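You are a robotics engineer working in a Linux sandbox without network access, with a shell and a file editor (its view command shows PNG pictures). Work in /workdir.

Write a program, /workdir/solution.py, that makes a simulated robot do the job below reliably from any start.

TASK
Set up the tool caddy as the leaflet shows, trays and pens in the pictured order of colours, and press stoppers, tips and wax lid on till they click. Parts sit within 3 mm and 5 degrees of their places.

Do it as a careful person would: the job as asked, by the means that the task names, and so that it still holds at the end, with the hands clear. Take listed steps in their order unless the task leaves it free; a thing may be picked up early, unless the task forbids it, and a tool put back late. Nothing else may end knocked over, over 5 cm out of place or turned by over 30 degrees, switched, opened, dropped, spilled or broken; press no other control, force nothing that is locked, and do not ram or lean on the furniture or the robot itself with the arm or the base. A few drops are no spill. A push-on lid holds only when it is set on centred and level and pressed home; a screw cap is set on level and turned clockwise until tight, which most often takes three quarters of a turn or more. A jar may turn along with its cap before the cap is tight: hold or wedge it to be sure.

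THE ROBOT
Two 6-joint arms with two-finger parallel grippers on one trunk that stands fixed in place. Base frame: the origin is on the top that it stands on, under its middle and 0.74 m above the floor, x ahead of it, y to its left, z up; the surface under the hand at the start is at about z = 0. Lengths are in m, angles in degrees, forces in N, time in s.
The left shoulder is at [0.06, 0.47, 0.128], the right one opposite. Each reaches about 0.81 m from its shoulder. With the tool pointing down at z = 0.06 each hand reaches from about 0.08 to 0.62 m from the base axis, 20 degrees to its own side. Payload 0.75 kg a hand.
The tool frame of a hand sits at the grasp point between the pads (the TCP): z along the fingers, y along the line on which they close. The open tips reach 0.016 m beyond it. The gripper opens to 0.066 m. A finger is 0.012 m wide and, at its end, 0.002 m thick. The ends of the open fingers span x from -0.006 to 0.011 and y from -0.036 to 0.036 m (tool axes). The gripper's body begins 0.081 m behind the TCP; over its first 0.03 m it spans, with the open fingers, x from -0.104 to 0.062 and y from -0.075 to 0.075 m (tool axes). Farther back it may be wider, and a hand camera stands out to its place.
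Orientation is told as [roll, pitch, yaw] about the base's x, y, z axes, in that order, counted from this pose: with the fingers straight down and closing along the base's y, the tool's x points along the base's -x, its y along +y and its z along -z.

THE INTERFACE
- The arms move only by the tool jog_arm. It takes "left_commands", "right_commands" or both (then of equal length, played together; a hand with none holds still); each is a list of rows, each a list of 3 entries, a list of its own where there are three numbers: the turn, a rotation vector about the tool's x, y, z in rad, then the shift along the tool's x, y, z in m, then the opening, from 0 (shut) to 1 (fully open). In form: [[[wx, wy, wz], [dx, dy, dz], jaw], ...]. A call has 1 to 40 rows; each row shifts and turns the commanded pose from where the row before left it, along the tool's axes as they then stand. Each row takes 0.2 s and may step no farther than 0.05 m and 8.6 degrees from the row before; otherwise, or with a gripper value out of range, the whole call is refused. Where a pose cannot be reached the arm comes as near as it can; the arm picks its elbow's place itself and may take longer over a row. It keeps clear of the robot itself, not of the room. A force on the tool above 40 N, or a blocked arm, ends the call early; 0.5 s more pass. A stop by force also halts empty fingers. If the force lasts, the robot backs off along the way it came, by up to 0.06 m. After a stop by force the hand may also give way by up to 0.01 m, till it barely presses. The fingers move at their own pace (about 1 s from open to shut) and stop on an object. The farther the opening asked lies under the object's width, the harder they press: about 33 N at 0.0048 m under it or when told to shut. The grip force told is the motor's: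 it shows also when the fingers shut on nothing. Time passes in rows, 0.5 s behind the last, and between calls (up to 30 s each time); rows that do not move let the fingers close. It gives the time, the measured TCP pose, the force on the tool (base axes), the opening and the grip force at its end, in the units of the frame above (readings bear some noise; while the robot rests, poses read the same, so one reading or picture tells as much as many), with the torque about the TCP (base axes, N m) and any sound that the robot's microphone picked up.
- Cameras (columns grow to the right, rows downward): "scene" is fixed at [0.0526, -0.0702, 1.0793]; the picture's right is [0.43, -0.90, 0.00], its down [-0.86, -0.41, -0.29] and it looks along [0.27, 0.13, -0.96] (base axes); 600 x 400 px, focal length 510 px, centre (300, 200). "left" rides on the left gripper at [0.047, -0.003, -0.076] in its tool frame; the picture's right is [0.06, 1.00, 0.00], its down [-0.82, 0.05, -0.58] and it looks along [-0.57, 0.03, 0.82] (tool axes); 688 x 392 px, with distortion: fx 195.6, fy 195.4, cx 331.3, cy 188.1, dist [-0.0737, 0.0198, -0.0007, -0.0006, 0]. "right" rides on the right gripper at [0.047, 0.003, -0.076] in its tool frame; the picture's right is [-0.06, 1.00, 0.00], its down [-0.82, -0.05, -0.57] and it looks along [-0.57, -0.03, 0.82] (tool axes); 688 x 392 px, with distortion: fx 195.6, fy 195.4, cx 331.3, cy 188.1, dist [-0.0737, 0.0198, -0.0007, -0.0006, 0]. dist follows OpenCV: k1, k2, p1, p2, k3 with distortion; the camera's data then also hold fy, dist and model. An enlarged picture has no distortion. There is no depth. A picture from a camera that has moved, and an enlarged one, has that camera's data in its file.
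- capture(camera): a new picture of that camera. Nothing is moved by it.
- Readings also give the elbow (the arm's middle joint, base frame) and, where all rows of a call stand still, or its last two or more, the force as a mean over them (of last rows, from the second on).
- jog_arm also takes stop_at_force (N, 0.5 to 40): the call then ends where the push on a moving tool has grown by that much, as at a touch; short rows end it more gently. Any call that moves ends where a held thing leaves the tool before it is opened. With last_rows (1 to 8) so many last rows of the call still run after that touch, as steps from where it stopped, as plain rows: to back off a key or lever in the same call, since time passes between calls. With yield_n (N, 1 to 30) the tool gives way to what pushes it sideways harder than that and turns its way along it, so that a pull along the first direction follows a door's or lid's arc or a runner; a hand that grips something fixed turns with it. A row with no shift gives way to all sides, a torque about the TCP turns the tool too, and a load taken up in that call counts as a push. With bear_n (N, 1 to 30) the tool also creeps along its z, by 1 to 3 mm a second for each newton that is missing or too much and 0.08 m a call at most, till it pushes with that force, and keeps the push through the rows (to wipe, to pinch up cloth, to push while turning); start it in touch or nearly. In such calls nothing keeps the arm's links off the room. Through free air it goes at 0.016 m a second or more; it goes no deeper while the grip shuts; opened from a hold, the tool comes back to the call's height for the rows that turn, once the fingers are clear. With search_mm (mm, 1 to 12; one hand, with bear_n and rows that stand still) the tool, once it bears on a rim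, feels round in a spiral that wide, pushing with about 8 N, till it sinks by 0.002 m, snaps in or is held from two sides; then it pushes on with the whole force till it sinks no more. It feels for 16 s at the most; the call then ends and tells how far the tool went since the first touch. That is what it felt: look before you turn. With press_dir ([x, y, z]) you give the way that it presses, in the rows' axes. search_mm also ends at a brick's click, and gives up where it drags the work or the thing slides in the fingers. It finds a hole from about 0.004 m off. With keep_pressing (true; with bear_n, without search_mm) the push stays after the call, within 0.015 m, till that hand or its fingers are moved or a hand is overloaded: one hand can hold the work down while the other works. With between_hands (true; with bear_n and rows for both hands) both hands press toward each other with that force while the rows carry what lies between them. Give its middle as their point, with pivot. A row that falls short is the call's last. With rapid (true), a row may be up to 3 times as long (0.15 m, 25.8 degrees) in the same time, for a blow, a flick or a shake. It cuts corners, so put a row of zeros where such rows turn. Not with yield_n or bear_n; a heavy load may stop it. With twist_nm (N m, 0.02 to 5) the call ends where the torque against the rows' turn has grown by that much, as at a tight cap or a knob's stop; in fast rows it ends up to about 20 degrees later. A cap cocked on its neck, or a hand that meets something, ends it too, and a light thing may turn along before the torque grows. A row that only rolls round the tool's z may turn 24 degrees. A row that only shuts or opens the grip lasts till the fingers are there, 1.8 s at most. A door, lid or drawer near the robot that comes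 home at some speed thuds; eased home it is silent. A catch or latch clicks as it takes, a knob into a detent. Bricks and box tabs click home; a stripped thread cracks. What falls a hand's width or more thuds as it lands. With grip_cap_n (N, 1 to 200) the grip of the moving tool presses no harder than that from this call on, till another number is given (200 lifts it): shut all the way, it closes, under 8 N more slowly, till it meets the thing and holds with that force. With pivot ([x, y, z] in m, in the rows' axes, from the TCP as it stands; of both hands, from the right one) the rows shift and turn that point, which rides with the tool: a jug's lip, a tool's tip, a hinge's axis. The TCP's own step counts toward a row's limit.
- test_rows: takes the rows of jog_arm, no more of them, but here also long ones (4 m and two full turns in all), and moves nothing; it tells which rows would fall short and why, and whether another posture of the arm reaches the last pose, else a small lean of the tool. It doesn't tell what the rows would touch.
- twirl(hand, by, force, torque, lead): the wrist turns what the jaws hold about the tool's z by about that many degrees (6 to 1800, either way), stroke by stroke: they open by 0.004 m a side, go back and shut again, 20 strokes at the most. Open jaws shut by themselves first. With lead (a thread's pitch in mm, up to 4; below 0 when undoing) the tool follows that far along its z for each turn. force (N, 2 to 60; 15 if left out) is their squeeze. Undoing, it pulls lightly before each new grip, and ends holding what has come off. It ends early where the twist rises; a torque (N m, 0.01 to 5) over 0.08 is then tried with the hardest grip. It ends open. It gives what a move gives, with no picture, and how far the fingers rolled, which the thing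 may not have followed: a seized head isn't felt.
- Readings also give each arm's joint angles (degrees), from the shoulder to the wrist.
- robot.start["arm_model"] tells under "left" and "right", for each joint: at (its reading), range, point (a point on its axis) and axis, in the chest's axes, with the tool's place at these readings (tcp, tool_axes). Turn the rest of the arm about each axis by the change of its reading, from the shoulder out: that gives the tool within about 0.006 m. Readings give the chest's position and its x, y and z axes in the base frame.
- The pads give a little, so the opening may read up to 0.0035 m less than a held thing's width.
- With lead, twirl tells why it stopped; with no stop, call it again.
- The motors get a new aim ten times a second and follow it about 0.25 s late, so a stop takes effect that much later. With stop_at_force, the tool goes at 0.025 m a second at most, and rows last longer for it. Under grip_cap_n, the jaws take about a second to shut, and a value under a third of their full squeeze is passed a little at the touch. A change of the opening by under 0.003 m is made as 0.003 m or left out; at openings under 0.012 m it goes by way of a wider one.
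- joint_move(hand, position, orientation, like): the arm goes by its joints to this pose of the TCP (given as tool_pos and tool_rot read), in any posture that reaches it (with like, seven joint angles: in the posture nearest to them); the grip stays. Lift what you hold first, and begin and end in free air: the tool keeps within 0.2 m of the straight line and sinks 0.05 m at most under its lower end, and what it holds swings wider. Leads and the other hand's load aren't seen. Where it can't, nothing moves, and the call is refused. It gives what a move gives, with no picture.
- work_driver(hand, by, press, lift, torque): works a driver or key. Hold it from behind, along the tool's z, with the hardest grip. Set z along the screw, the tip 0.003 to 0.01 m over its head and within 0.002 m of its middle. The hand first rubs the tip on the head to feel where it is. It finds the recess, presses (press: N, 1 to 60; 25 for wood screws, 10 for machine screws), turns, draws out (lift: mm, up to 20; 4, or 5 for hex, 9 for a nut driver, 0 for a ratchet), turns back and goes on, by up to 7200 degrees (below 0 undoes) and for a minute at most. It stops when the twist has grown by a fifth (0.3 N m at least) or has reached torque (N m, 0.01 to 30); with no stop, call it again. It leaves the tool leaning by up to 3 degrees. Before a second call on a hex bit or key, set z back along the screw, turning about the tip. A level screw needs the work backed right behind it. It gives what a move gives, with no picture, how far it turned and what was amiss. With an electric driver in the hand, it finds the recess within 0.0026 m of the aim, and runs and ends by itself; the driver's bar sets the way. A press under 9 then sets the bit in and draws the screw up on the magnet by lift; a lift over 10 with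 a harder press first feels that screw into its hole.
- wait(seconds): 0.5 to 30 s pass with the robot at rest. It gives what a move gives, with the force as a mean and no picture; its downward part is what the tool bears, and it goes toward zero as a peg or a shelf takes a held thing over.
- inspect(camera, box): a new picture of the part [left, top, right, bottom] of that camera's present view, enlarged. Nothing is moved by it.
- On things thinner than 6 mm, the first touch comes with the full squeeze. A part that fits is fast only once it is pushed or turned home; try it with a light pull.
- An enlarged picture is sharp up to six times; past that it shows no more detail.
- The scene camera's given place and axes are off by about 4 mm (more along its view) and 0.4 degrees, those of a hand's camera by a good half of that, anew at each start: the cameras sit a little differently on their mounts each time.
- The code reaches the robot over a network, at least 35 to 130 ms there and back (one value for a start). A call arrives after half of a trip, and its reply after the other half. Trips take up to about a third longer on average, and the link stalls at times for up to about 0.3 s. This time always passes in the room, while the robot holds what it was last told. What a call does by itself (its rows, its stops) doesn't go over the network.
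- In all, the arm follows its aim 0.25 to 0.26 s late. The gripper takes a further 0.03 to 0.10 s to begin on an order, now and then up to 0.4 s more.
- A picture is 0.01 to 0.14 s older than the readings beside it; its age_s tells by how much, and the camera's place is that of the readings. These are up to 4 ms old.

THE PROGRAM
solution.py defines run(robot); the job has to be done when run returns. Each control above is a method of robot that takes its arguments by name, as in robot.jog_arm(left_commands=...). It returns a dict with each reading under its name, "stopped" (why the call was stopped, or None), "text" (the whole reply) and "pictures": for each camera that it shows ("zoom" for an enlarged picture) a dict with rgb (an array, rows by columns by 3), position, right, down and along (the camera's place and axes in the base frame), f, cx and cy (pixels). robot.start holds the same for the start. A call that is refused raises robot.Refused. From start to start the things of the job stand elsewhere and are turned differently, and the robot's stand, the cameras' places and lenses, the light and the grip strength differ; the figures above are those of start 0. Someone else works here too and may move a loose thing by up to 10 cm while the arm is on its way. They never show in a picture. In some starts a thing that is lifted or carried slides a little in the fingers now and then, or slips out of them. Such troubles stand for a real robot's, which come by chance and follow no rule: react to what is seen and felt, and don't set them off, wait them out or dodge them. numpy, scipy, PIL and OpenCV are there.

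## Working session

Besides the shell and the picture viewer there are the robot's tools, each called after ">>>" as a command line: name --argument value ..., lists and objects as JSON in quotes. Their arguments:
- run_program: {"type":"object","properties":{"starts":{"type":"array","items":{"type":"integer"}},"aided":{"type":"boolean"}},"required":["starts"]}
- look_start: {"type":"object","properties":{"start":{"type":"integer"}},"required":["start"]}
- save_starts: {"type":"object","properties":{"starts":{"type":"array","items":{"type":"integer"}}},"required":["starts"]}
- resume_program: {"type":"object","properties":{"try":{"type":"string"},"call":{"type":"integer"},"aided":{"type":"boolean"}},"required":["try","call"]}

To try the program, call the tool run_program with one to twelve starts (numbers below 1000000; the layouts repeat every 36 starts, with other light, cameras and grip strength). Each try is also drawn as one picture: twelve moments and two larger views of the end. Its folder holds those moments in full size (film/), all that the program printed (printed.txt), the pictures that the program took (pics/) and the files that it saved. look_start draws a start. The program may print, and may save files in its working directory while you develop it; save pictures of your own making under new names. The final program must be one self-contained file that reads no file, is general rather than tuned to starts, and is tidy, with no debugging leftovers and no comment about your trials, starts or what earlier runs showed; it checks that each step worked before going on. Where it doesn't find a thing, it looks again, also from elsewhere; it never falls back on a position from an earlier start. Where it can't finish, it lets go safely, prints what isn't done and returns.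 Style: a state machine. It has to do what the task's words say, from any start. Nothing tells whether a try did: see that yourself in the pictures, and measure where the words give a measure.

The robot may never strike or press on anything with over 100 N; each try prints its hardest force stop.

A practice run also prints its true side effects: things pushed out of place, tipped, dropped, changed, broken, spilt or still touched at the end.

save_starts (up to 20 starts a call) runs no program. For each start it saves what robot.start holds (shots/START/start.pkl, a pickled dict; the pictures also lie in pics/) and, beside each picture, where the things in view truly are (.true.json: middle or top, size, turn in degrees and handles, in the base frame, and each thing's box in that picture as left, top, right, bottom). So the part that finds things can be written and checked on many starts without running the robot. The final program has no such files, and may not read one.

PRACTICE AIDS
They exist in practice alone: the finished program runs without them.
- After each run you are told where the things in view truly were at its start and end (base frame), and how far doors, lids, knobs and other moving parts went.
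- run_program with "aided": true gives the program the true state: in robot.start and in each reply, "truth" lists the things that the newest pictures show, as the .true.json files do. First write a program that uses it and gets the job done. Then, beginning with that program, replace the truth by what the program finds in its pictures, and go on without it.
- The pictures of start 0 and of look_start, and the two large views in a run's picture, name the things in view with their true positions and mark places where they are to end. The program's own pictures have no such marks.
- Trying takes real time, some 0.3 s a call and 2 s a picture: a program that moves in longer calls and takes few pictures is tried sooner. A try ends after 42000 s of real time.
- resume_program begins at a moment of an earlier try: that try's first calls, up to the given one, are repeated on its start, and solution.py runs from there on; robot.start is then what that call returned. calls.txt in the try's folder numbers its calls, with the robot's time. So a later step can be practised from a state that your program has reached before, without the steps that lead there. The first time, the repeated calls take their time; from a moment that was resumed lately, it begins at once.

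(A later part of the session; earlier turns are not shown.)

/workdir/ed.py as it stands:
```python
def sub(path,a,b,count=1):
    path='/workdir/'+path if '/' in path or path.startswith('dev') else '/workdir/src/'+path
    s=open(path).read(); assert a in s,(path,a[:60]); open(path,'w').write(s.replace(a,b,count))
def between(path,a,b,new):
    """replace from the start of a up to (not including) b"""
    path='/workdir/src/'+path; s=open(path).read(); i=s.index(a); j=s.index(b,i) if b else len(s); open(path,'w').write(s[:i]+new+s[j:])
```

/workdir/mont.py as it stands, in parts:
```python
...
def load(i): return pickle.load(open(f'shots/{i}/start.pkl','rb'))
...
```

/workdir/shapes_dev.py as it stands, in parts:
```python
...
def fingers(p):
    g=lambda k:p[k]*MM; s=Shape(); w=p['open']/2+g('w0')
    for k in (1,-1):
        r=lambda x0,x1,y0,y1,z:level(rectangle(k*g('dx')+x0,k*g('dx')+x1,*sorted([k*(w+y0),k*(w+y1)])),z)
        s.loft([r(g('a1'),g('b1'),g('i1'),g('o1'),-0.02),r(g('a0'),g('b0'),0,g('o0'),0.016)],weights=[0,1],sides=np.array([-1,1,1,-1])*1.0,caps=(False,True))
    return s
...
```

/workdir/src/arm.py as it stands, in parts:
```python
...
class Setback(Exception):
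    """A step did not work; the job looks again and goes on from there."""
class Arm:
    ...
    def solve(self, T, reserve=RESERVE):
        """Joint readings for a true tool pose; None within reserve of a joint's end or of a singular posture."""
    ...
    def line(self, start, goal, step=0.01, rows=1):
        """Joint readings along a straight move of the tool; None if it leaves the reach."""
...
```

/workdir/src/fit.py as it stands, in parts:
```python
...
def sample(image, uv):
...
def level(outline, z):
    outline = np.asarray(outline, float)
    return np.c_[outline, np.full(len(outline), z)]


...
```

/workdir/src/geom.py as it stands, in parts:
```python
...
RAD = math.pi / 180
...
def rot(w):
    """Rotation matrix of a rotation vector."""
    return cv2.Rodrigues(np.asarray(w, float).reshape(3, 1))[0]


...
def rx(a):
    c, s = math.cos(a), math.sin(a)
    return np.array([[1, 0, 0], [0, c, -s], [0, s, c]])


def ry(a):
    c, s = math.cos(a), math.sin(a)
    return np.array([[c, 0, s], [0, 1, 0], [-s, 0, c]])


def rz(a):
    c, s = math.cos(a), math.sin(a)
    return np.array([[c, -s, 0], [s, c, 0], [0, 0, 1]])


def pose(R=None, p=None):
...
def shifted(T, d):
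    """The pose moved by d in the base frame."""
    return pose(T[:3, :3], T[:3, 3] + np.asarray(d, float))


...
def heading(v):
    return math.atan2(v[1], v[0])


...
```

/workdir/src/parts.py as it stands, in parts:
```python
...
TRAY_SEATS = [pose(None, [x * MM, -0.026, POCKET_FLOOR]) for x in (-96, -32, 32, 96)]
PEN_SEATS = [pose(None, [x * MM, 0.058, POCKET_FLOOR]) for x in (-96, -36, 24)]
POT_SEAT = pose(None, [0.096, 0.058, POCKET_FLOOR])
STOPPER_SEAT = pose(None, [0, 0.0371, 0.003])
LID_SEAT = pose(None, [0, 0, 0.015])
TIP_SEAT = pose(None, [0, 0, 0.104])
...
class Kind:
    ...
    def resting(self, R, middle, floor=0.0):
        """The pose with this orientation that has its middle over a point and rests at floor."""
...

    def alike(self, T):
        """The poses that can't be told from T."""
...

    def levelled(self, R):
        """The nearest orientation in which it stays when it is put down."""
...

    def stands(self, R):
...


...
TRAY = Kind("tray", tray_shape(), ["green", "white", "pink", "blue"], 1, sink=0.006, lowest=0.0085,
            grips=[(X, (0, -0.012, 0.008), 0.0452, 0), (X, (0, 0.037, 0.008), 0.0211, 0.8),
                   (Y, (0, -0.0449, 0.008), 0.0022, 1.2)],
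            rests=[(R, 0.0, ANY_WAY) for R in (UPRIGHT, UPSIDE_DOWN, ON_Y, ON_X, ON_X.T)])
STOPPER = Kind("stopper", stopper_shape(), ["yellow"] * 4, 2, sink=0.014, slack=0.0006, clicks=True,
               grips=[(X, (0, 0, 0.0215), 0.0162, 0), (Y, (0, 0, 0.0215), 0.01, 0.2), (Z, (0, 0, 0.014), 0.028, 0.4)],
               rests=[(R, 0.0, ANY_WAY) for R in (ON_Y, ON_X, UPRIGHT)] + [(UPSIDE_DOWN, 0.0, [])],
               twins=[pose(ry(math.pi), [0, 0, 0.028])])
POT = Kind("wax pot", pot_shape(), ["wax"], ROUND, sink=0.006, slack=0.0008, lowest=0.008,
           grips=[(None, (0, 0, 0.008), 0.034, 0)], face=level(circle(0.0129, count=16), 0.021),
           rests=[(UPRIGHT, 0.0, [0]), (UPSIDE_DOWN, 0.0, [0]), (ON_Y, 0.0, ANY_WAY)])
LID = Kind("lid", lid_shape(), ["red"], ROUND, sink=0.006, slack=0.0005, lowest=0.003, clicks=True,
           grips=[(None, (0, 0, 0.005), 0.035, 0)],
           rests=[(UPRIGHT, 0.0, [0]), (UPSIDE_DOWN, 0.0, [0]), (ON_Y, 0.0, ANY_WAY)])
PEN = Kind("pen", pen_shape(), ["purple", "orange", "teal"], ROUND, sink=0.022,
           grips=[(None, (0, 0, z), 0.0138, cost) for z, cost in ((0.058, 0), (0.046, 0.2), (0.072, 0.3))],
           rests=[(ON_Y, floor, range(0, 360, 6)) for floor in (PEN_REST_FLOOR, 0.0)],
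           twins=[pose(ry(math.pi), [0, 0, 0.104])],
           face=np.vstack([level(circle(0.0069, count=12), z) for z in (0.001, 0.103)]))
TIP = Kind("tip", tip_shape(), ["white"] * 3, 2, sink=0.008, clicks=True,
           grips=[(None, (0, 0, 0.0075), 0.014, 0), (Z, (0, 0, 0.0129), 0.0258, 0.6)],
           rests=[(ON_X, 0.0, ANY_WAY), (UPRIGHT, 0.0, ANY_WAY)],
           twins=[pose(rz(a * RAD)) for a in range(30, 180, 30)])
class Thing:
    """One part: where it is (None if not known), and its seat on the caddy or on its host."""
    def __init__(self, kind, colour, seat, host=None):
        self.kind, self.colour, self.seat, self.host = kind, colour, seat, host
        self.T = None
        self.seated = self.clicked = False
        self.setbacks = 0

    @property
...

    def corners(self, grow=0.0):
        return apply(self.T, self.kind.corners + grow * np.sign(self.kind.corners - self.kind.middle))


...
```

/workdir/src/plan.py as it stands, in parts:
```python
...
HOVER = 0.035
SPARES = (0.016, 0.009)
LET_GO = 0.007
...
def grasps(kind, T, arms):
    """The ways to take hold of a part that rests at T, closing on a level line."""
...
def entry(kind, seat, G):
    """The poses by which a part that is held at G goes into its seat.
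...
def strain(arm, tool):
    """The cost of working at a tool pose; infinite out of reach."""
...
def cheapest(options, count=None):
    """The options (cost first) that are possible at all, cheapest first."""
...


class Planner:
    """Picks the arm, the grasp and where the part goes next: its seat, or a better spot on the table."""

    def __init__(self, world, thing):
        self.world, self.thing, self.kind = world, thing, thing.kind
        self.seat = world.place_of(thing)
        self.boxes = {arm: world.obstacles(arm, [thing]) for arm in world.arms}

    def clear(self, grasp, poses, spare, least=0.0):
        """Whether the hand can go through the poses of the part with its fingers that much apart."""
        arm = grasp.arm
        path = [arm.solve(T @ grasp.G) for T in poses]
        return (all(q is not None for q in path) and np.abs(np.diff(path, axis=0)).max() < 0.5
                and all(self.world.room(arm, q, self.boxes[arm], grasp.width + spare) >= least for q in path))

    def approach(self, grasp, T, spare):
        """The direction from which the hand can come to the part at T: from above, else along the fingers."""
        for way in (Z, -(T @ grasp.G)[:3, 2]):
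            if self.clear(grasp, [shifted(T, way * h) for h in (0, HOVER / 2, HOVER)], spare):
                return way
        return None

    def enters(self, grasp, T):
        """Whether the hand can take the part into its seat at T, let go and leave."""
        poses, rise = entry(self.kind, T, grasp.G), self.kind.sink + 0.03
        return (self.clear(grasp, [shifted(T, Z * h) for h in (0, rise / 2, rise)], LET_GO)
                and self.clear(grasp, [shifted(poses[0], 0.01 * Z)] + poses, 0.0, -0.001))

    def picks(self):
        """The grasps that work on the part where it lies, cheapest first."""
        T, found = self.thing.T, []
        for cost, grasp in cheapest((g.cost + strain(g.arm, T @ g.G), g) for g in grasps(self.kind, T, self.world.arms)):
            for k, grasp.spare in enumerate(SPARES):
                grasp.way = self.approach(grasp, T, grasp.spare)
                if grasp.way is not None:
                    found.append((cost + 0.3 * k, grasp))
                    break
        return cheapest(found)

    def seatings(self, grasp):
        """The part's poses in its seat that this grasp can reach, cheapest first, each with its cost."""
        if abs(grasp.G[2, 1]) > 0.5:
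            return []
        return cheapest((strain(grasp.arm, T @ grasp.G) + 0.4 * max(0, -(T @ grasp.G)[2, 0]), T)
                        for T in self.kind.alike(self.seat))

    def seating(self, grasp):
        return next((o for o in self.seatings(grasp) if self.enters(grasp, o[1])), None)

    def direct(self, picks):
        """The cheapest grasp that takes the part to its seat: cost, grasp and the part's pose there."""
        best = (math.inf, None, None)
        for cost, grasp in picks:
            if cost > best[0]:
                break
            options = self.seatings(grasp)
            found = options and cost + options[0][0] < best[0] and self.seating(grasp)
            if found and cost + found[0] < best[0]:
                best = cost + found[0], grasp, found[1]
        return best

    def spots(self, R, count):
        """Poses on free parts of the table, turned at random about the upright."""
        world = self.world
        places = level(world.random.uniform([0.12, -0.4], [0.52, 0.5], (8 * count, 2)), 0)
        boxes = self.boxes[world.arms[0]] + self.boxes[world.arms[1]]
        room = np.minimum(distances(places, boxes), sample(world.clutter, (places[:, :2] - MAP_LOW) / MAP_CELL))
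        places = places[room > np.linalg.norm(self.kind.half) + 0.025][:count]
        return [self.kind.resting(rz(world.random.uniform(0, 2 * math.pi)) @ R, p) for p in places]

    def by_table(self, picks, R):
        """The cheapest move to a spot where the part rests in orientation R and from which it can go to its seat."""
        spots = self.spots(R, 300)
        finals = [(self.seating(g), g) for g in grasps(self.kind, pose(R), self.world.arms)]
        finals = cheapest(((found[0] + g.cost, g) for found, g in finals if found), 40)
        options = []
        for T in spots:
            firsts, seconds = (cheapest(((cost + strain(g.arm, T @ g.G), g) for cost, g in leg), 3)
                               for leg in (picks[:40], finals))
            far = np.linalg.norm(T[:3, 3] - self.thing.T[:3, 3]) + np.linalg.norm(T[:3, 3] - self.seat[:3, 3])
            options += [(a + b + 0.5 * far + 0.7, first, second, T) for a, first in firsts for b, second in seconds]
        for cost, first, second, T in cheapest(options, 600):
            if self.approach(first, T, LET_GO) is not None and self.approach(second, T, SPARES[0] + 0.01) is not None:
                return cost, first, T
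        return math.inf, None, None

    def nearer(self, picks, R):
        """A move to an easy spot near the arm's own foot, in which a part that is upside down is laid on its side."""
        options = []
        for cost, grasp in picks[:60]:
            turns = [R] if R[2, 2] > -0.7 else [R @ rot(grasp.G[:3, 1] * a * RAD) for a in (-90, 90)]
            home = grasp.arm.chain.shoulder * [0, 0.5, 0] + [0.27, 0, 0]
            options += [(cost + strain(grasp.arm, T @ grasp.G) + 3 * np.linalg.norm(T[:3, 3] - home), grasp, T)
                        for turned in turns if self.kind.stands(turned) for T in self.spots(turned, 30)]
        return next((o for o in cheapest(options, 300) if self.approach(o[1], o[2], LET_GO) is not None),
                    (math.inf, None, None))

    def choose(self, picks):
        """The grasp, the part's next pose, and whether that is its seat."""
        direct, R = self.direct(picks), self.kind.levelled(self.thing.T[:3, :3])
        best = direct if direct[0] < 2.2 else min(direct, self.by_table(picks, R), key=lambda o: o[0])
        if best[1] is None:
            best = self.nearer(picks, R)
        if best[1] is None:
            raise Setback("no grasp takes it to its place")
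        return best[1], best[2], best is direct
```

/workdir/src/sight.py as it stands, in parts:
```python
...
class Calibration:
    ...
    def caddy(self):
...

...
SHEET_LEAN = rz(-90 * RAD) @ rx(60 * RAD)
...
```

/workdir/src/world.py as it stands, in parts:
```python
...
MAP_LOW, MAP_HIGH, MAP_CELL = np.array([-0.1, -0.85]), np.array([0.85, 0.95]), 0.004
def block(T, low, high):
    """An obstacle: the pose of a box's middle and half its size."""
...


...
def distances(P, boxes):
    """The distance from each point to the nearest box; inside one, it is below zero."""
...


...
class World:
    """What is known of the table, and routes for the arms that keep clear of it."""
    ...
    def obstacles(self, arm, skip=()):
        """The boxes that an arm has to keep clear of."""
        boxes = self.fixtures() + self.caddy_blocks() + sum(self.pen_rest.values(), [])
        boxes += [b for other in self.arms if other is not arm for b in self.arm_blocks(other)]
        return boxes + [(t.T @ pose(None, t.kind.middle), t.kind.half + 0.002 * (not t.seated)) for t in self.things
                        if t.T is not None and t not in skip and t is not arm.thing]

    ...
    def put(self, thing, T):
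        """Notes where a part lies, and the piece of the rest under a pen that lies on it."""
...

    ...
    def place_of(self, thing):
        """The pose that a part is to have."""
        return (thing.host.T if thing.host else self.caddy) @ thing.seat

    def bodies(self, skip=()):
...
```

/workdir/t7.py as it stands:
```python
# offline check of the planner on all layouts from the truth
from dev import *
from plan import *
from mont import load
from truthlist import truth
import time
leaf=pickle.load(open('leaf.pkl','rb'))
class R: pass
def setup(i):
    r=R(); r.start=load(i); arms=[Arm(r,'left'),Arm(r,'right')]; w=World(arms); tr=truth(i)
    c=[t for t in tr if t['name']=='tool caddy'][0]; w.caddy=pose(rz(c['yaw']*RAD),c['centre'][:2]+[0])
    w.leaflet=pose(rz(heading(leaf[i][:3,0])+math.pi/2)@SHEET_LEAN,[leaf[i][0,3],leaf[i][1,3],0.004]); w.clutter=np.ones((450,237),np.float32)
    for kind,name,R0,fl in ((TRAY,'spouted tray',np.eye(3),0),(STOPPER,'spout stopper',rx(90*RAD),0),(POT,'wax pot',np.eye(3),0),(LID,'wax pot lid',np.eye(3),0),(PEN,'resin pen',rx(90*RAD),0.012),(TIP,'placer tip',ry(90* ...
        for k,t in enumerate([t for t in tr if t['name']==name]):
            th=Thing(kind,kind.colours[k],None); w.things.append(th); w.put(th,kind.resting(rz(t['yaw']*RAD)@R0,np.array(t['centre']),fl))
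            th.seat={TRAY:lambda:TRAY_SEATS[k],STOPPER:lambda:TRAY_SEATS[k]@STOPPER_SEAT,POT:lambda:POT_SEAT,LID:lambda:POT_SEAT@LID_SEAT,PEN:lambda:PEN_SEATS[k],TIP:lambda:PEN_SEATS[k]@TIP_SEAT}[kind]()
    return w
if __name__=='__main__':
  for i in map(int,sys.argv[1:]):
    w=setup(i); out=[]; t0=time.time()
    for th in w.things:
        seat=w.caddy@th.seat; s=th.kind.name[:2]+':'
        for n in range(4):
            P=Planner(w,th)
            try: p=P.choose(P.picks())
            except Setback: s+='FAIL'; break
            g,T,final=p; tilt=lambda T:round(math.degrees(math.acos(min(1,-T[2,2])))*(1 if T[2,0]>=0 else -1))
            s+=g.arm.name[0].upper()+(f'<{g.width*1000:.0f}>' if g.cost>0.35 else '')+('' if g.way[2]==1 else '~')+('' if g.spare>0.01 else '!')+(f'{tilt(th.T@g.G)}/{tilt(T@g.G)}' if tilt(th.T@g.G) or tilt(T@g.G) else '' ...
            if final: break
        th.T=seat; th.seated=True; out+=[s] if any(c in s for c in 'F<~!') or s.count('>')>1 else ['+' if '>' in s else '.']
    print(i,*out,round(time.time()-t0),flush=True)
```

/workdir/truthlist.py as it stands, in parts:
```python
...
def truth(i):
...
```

```bash
cd /workdir && cat > e1.py <<'EOF'
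from ed import *
between('plan.py','class Planner',None,'''class Planner:
    """Picks the arm, the grasp and where the part goes next: its seat, or a better spot on the table."""

    NOTHING = (math.inf, None, None)

    def __init__(self, world, thing):
        self.world, self.thing, self.kind = world, thing, thing.kind
        self.seat = world.place_of(thing)
        self.before = [t for t in world.things[:world.things.index(thing)] if t.open]
        self.now = {arm: world.obstacles(arm, [thing]) for arm in world.arms}
        self.later = {arm: world.obstacles(arm, [thing] + self.before) + [t.block(world.place_of(t)) for t in self.before]
                      for arm in world.arms}

    def clear(self, grasp, poses, spare, boxes, least=0.0):
        """Whether the hand can go through the poses of the part with its fingers that much apart."""
        arm = grasp.arm
        path = [arm.solve(T @ grasp.G) for T in poses]
        return (all(q is not None for q in path) and np.abs(np.diff(path, axis=0)).max() < 0.5
                and all(self.world.room(arm, q, boxes[arm], grasp.width + spare) >= least for q in path))

    def approach(self, grasp, T, spare, boxes):
        """The step from the part at T to where the hand sets out for it: upward, else along the fingers."""
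        for way in (HOVER * Z, -HOVER * (T @ grasp.G)[:3, 2], HOVER / 2 * Z):
            if self.clear(grasp, [shifted(T, way * s) for s in (0, 0.5, 1)], spare, boxes):
                return way
        return None

    def enters(self, grasp, T):
        """Whether the hand can take the part into its seat at T, let go and leave."""
        poses, rise = entry(self.kind, T, grasp.G), self.kind.sink + 0.03
        return (self.clear(grasp, [shifted(T, Z * h) for h in (0, rise / 2, rise)], LET_GO, self.later)
                and self.clear(grasp, [shifted(poses[0], 0.01 * Z)] + poses, 0.0, self.later, -0.001))

    def reachable(self):
        T = self.thing.T
        return cheapest((g.cost + strain(g.arm, T @ g.G), g) for g in grasps(self.kind, T, self.world.arms))

    def walled_in(self):
        """Whether the parts that go on the caddy before this one will leave no room to take it."""
        return all(self.approach(g, self.thing.T, SPARES[0] + 0.006, self.later) is None for _, g in self.reachable())

    def picks(self):
        """The grasps that work on the part where it lies, cheapest first."""
        found = []
        for cost, grasp in self.reachable():
            for k, grasp.spare in enumerate(SPARES):
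                grasp.way = self.approach(grasp, self.thing.T, grasp.spare, self.now)
                if grasp.way is not None:
                    found.append((cost + 0.3 * k + 0.2 * (grasp.way[2] < HOVER), grasp))
                    break
        return cheapest(found)

    def seatings(self, grasp):
        """The part's poses in its seat that this grasp can reach, cheapest first, each with its cost."""
        if abs(grasp.G[2, 1]) > 0.5:
            return []
        return cheapest((strain(grasp.arm, T @ grasp.G) + 0.4 * max(0, -(T @ grasp.G)[2, 0]), T)
                        for T in self.kind.alike(self.seat))

    def seating(self, grasp):
        return next((o for o in self.seatings(grasp) if self.enters(grasp, o[1])), None)

    def direct(self, picks):
        """The cheapest grasp that takes the part to its seat: cost, grasp and the part's pose there."""
        best = self.NOTHING
        for cost, grasp in picks:
            if cost > best[0] or self.before:
                break
            options = self.seatings(grasp)
            found = options and cost + options[0][0] < best[0] and self.seating(grasp)
            if found and cost + found[0] < best[0]:
                best = cost + found[0], grasp, found[1]
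        return best

    def spots(self, R, count):
        """Poses on free parts of the table, turned at random about the upright."""
        world = self.world
        places = level(world.random.uniform([0.12, -0.4], [0.52, 0.5], (8 * count, 2)), 0)
        boxes = sum(self.now.values(), [])
        room = np.minimum(distances(places, boxes), sample(world.clutter, (places[:, :2] - MAP_LOW) / MAP_CELL))
        places = places[room > np.linalg.norm(self.kind.half) + 0.025][:count]
        return [self.kind.resting(rz(world.random.uniform(0, 2 * math.pi)) @ R, p) for p in places]

    def ways_up(self, picks):
        """The orientations in which the part can be put down: as it is, or tipped about a closing line."""
        R = self.kind.levelled(self.thing.T[:3, :3])
        found = [R]
        for turned in (R @ rot(g.G[:3, 1] * a * RAD) for _, g in picks for a in (-90, 90)):
            if len(found) < 5 and all(turned[2] @ other[2] < 0.7 for other in found) and self.kind.stands(turned):
                found.append(self.kind.levelled(turned))
        return found

    def by_table(self, picks, R):
        """The cheapest move to a spot where the part rests in orientation R and from which it can go to its seat."""
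        finals = [(self.seating(g), g) for g in grasps(self.kind, pose(R), self.world.arms)]
        finals = cheapest(((found[0] + g.cost, g) for found, g in finals if found), 40)
        options = []
        for T in self.spots(R, 300) if finals else ():
            firsts, seconds = (cheapest(((cost + strain(g.arm, T @ g.G), g) for cost, g in leg), 3)
                               for leg in (picks[:40], finals))
            far = np.linalg.norm(T[:3, 3] - self.thing.T[:3, 3]) + np.linalg.norm(T[:3, 3] - self.seat[:3, 3])
            options += [(a + b + 0.5 * far + 0.7, first, second, T) for a, first in firsts for b, second in seconds]
        for cost, first, second, T in cheapest(options, 600):
            if (self.approach(first, T, LET_GO, self.now) is not None
                    and self.approach(second, T, SPARES[0] + 0.014, self.later) is not None):
                return cost, first, T
        return self.NOTHING

    def nearer(self, picks, ways_up):
        """A move to an easy spot before the arm that leaves the part no less upright."""
        options = []
        for R in ways_up:
            for T in self.spots(R, 60):
                for cost, grasp in picks[:30]:
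                    easy = grasp.arm.chain.shoulder * [0, 0.5, 0] + [0.27, 0, 0]
                    cost += strain(grasp.arm, T @ grasp.G) + 3 * np.linalg.norm(T[:3, 3] - easy) + 3 * max(0, -R[2, 2])
                    options.append((cost, grasp, T))
        return next((o for o in cheapest(options, 300) if self.approach(o[1], o[2], LET_GO, self.now) is not None),
                    self.NOTHING)

    def choose(self, picks):
        """The grasp, the part's next pose, and whether that is its seat."""
        best = direct = self.direct(picks)
        ways_up = self.ways_up(picks)
        for R in ways_up:
            if best[0] > (2.2 if R is ways_up[0] else 10):
                best = min(best, self.by_table(picks, R), key=lambda o: o[0])
        if best[1] is None:
            best = self.nearer(picks, ways_up)
        if best[1] is None:
            raise Setback("no grasp takes it to its place")
        return best[1], best[2], best is direct
''')
sub('parts.py','''        self.seated = self.clicked = False
        self.setbacks = 0
''','''        self.seated = self.clicked = self.given_up = False
        self.setbacks = 0

    @property
    def open(self):
        """Whether it is still to be put in its place."""
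        return not (self.seated or self.given_up)
''')
sub('parts.py','''    def corners(self, grow=0.0):''','''    def block(self, T):
        """The part at a pose as an obstacle: the pose of its box's middle and half its size."""
        return T @ pose(None, self.kind.middle), self.kind.half + 0.002 * (not self.seated)

    def corners(self, grow=0.0):''')
sub('world.py','''        return boxes + [(t.T @ pose(None, t.kind.middle), t.kind.half + 0.002 * (not t.seated)) for t in self.things
                        if t.T is not None and t not in skip and t is not arm.thing]''','''        return boxes + [t.block(t.T) for t in self.things if t.T is not None and t not in skip and t is not arm.thing]''')
sub('world.py','''        return (thing.host.T if thing.host else self.caddy) @ thing.seat
''','''        host = thing.host
        return (self.caddy if not host else host.T if host.seated else self.place_of(host)) @ thing.seat
''')
open('t7.py','w').write('''# offline check of the planner on all layouts from the truth
from dev import *
from plan import *
from mont import load
from truthlist import truth
import time
leaf=pickle.load(open('leaf.pkl','rb'))
class R: pass
def setup(i):
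    r=R(); r.start=load(i); arms=[Arm(r,'left'),Arm(r,'right')]; w=World(arms); tr=truth(i)
    c=[t for t in tr if t['name']=='tool caddy'][0]; w.caddy=pose(rz(c['yaw']*RAD),c['centre'][:2]+[0])
    w.leaflet=pose(rz(heading(leaf[i][:3,0])+math.pi/2)@SHEET_LEAN,[leaf[i][0,3],leaf[i][1,3],0.004]); w.clutter=np.ones((450,237),np.float32)
    for kind,name,R0,fl in ((TRAY,'spouted tray',np.eye(3),0),(STOPPER,'spout stopper',rx(90*RAD),0),(POT,'wax pot',np.eye(3),0),(LID,'wax pot lid',np.eye(3),0),(PEN,'resin pen',rx(90*RAD),0.012),(TIP,'placer tip',ry(90*RAD),0)):
        for k,t in enumerate([t for t in tr if t['name']==name]):
            th=Thing(kind,kind.colours[k],None); w.things.append(th); w.put(th,kind.resting(rz(t['yaw']*RAD)@R0,np.array(t['centre']),fl))
            th.seat={TRAY:lambda:TRAY_SEATS[k],STOPPER:lambda:TRAY_SEATS[k]@STOPPER_SEAT,POT:lambda:POT_SEAT,LID:lambda:POT_SEAT@LID_SEAT,PEN:lambda:PEN_SEATS[k],TIP:lambda:PEN_SEATS[k]@TIP_SEAT}[kind]()
    return w
tilt=lambda T:round(math.degrees(math.acos(min(1,-T[2,2])))*(1 if T[2,0]>=0 else -1))
def do(w,th,most=4):
    s=th.kind.name[:2]+':'
    for n in range(most):
        P=Planner(w,th)
        try: g,T,final=P.choose(P.picks())
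        except Setback: return s+'FAIL'
        s+=g.arm.name[0].upper()+(f'<{g.width*1000:.0f}>' if g.cost>0.35 else '')+('' if g.way[2]==HOVER else '~')+('' if g.spare>0.01 else '!')+(f'{tilt(th.T@g.G)}/{tilt(T@g.G)}' if tilt(th.T@g.G) or tilt(T@g.G) else '')+('' if final else '>' if abs(T[2,:3]@th.T[2,:3])>.9 else '^>'); th.T=T
        if final: break
    return s
if __name__=='__main__':
  for i in map(int,sys.argv[1:]):
    w=setup(i); out=[]; t0=time.time()
    for th in w.things:
        if th.kind is PEN:
            out+=['ASIDE '+do(w,t,1) for t in w.things if t.open and t is not th and Planner(w,t).walled_in()]
        s=do(w,th)
        th.T=w.caddy@th.seat; th.seated=True; out+=[s] if any(c in s for c in 'F<~!^') or s.count('>')>1 else ['+' if '>' in s else '.']
    print(i,*out,round(time.time()-t0),flush=True)
''')
EOF
python3 e1.py; export OMP_NUM_THREADS=1 OPENBLAS_NUM_THREADS=1; (python3 t7.py $(seq 0 17) > a.txt & python3 t7.py $(seq 18 35) > b.txt; wait); cat a.txt b.txt | sed 's/ \././g; s/ +/+/g'
```

```text
0.....+++....... 6
1.......+.+.+... 7
2.. tr:L<2>23/23>R....+.. ASIDE ti:R-23/-23>..... 7
3.... st:L<28>30/30>L-45/45+++....+.. 6
4... tr:R<2>23/23.+.+..+.... 7
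5....+.......+++ 8
6.......+....+++ 9
7............+.+ 6
8....+.+.. ASIDE ti:R23/23>...... 8
9...... st:R!-45/45+.+..... 7
10....+....+..... 7
11...... st:L<28>>L-45/45..... ti:L<26>-8/-8>L-45/45.. 6
12......++....... 7
13. tr:L<2>. tr:L<2>23/23...+....... 6
14....+..+....... 7
15.....++...... ti:R!-45/45+ 7
16.......+....... 6
17... tr:L<21>8/8.+ st:R!-45/45 st:R45/-45^>L8/8.....+. 10
18.........+.. ti:R<26>8/8>R-52/38.+ 7
19.......+....... 5
20... tr:L<2>15/15+..+....... 6
21.......+....... 4
22... tr:L<2>15/15.....+.+... 7
23.....+...+....+ 7
24.......+.+..... 7
25.....++......+. 7
26... tr:L<2>15/15...+. ASIDE ti:R8/8>....++ 9
27... tr:L<2>15/15..+ st:R!-45/45....... 6
28...+ st:R!30/-60+.+....... 9
29 tr:L<2>23/23........... ti:R<26>-8/-8>R-45/45.+ 6
30 tr:L>L<2>-45/-45...++.+....+.. 11
31... tr:L<2>15/15..+.....+.. 6
32......+........ 6
33... tr:L<2>-15/-15. st:R~>R-45/45++.+.+... 10
34......+........ 6
35... tr:L<2>15/15.. st:L!>L-45/45........ 6
```

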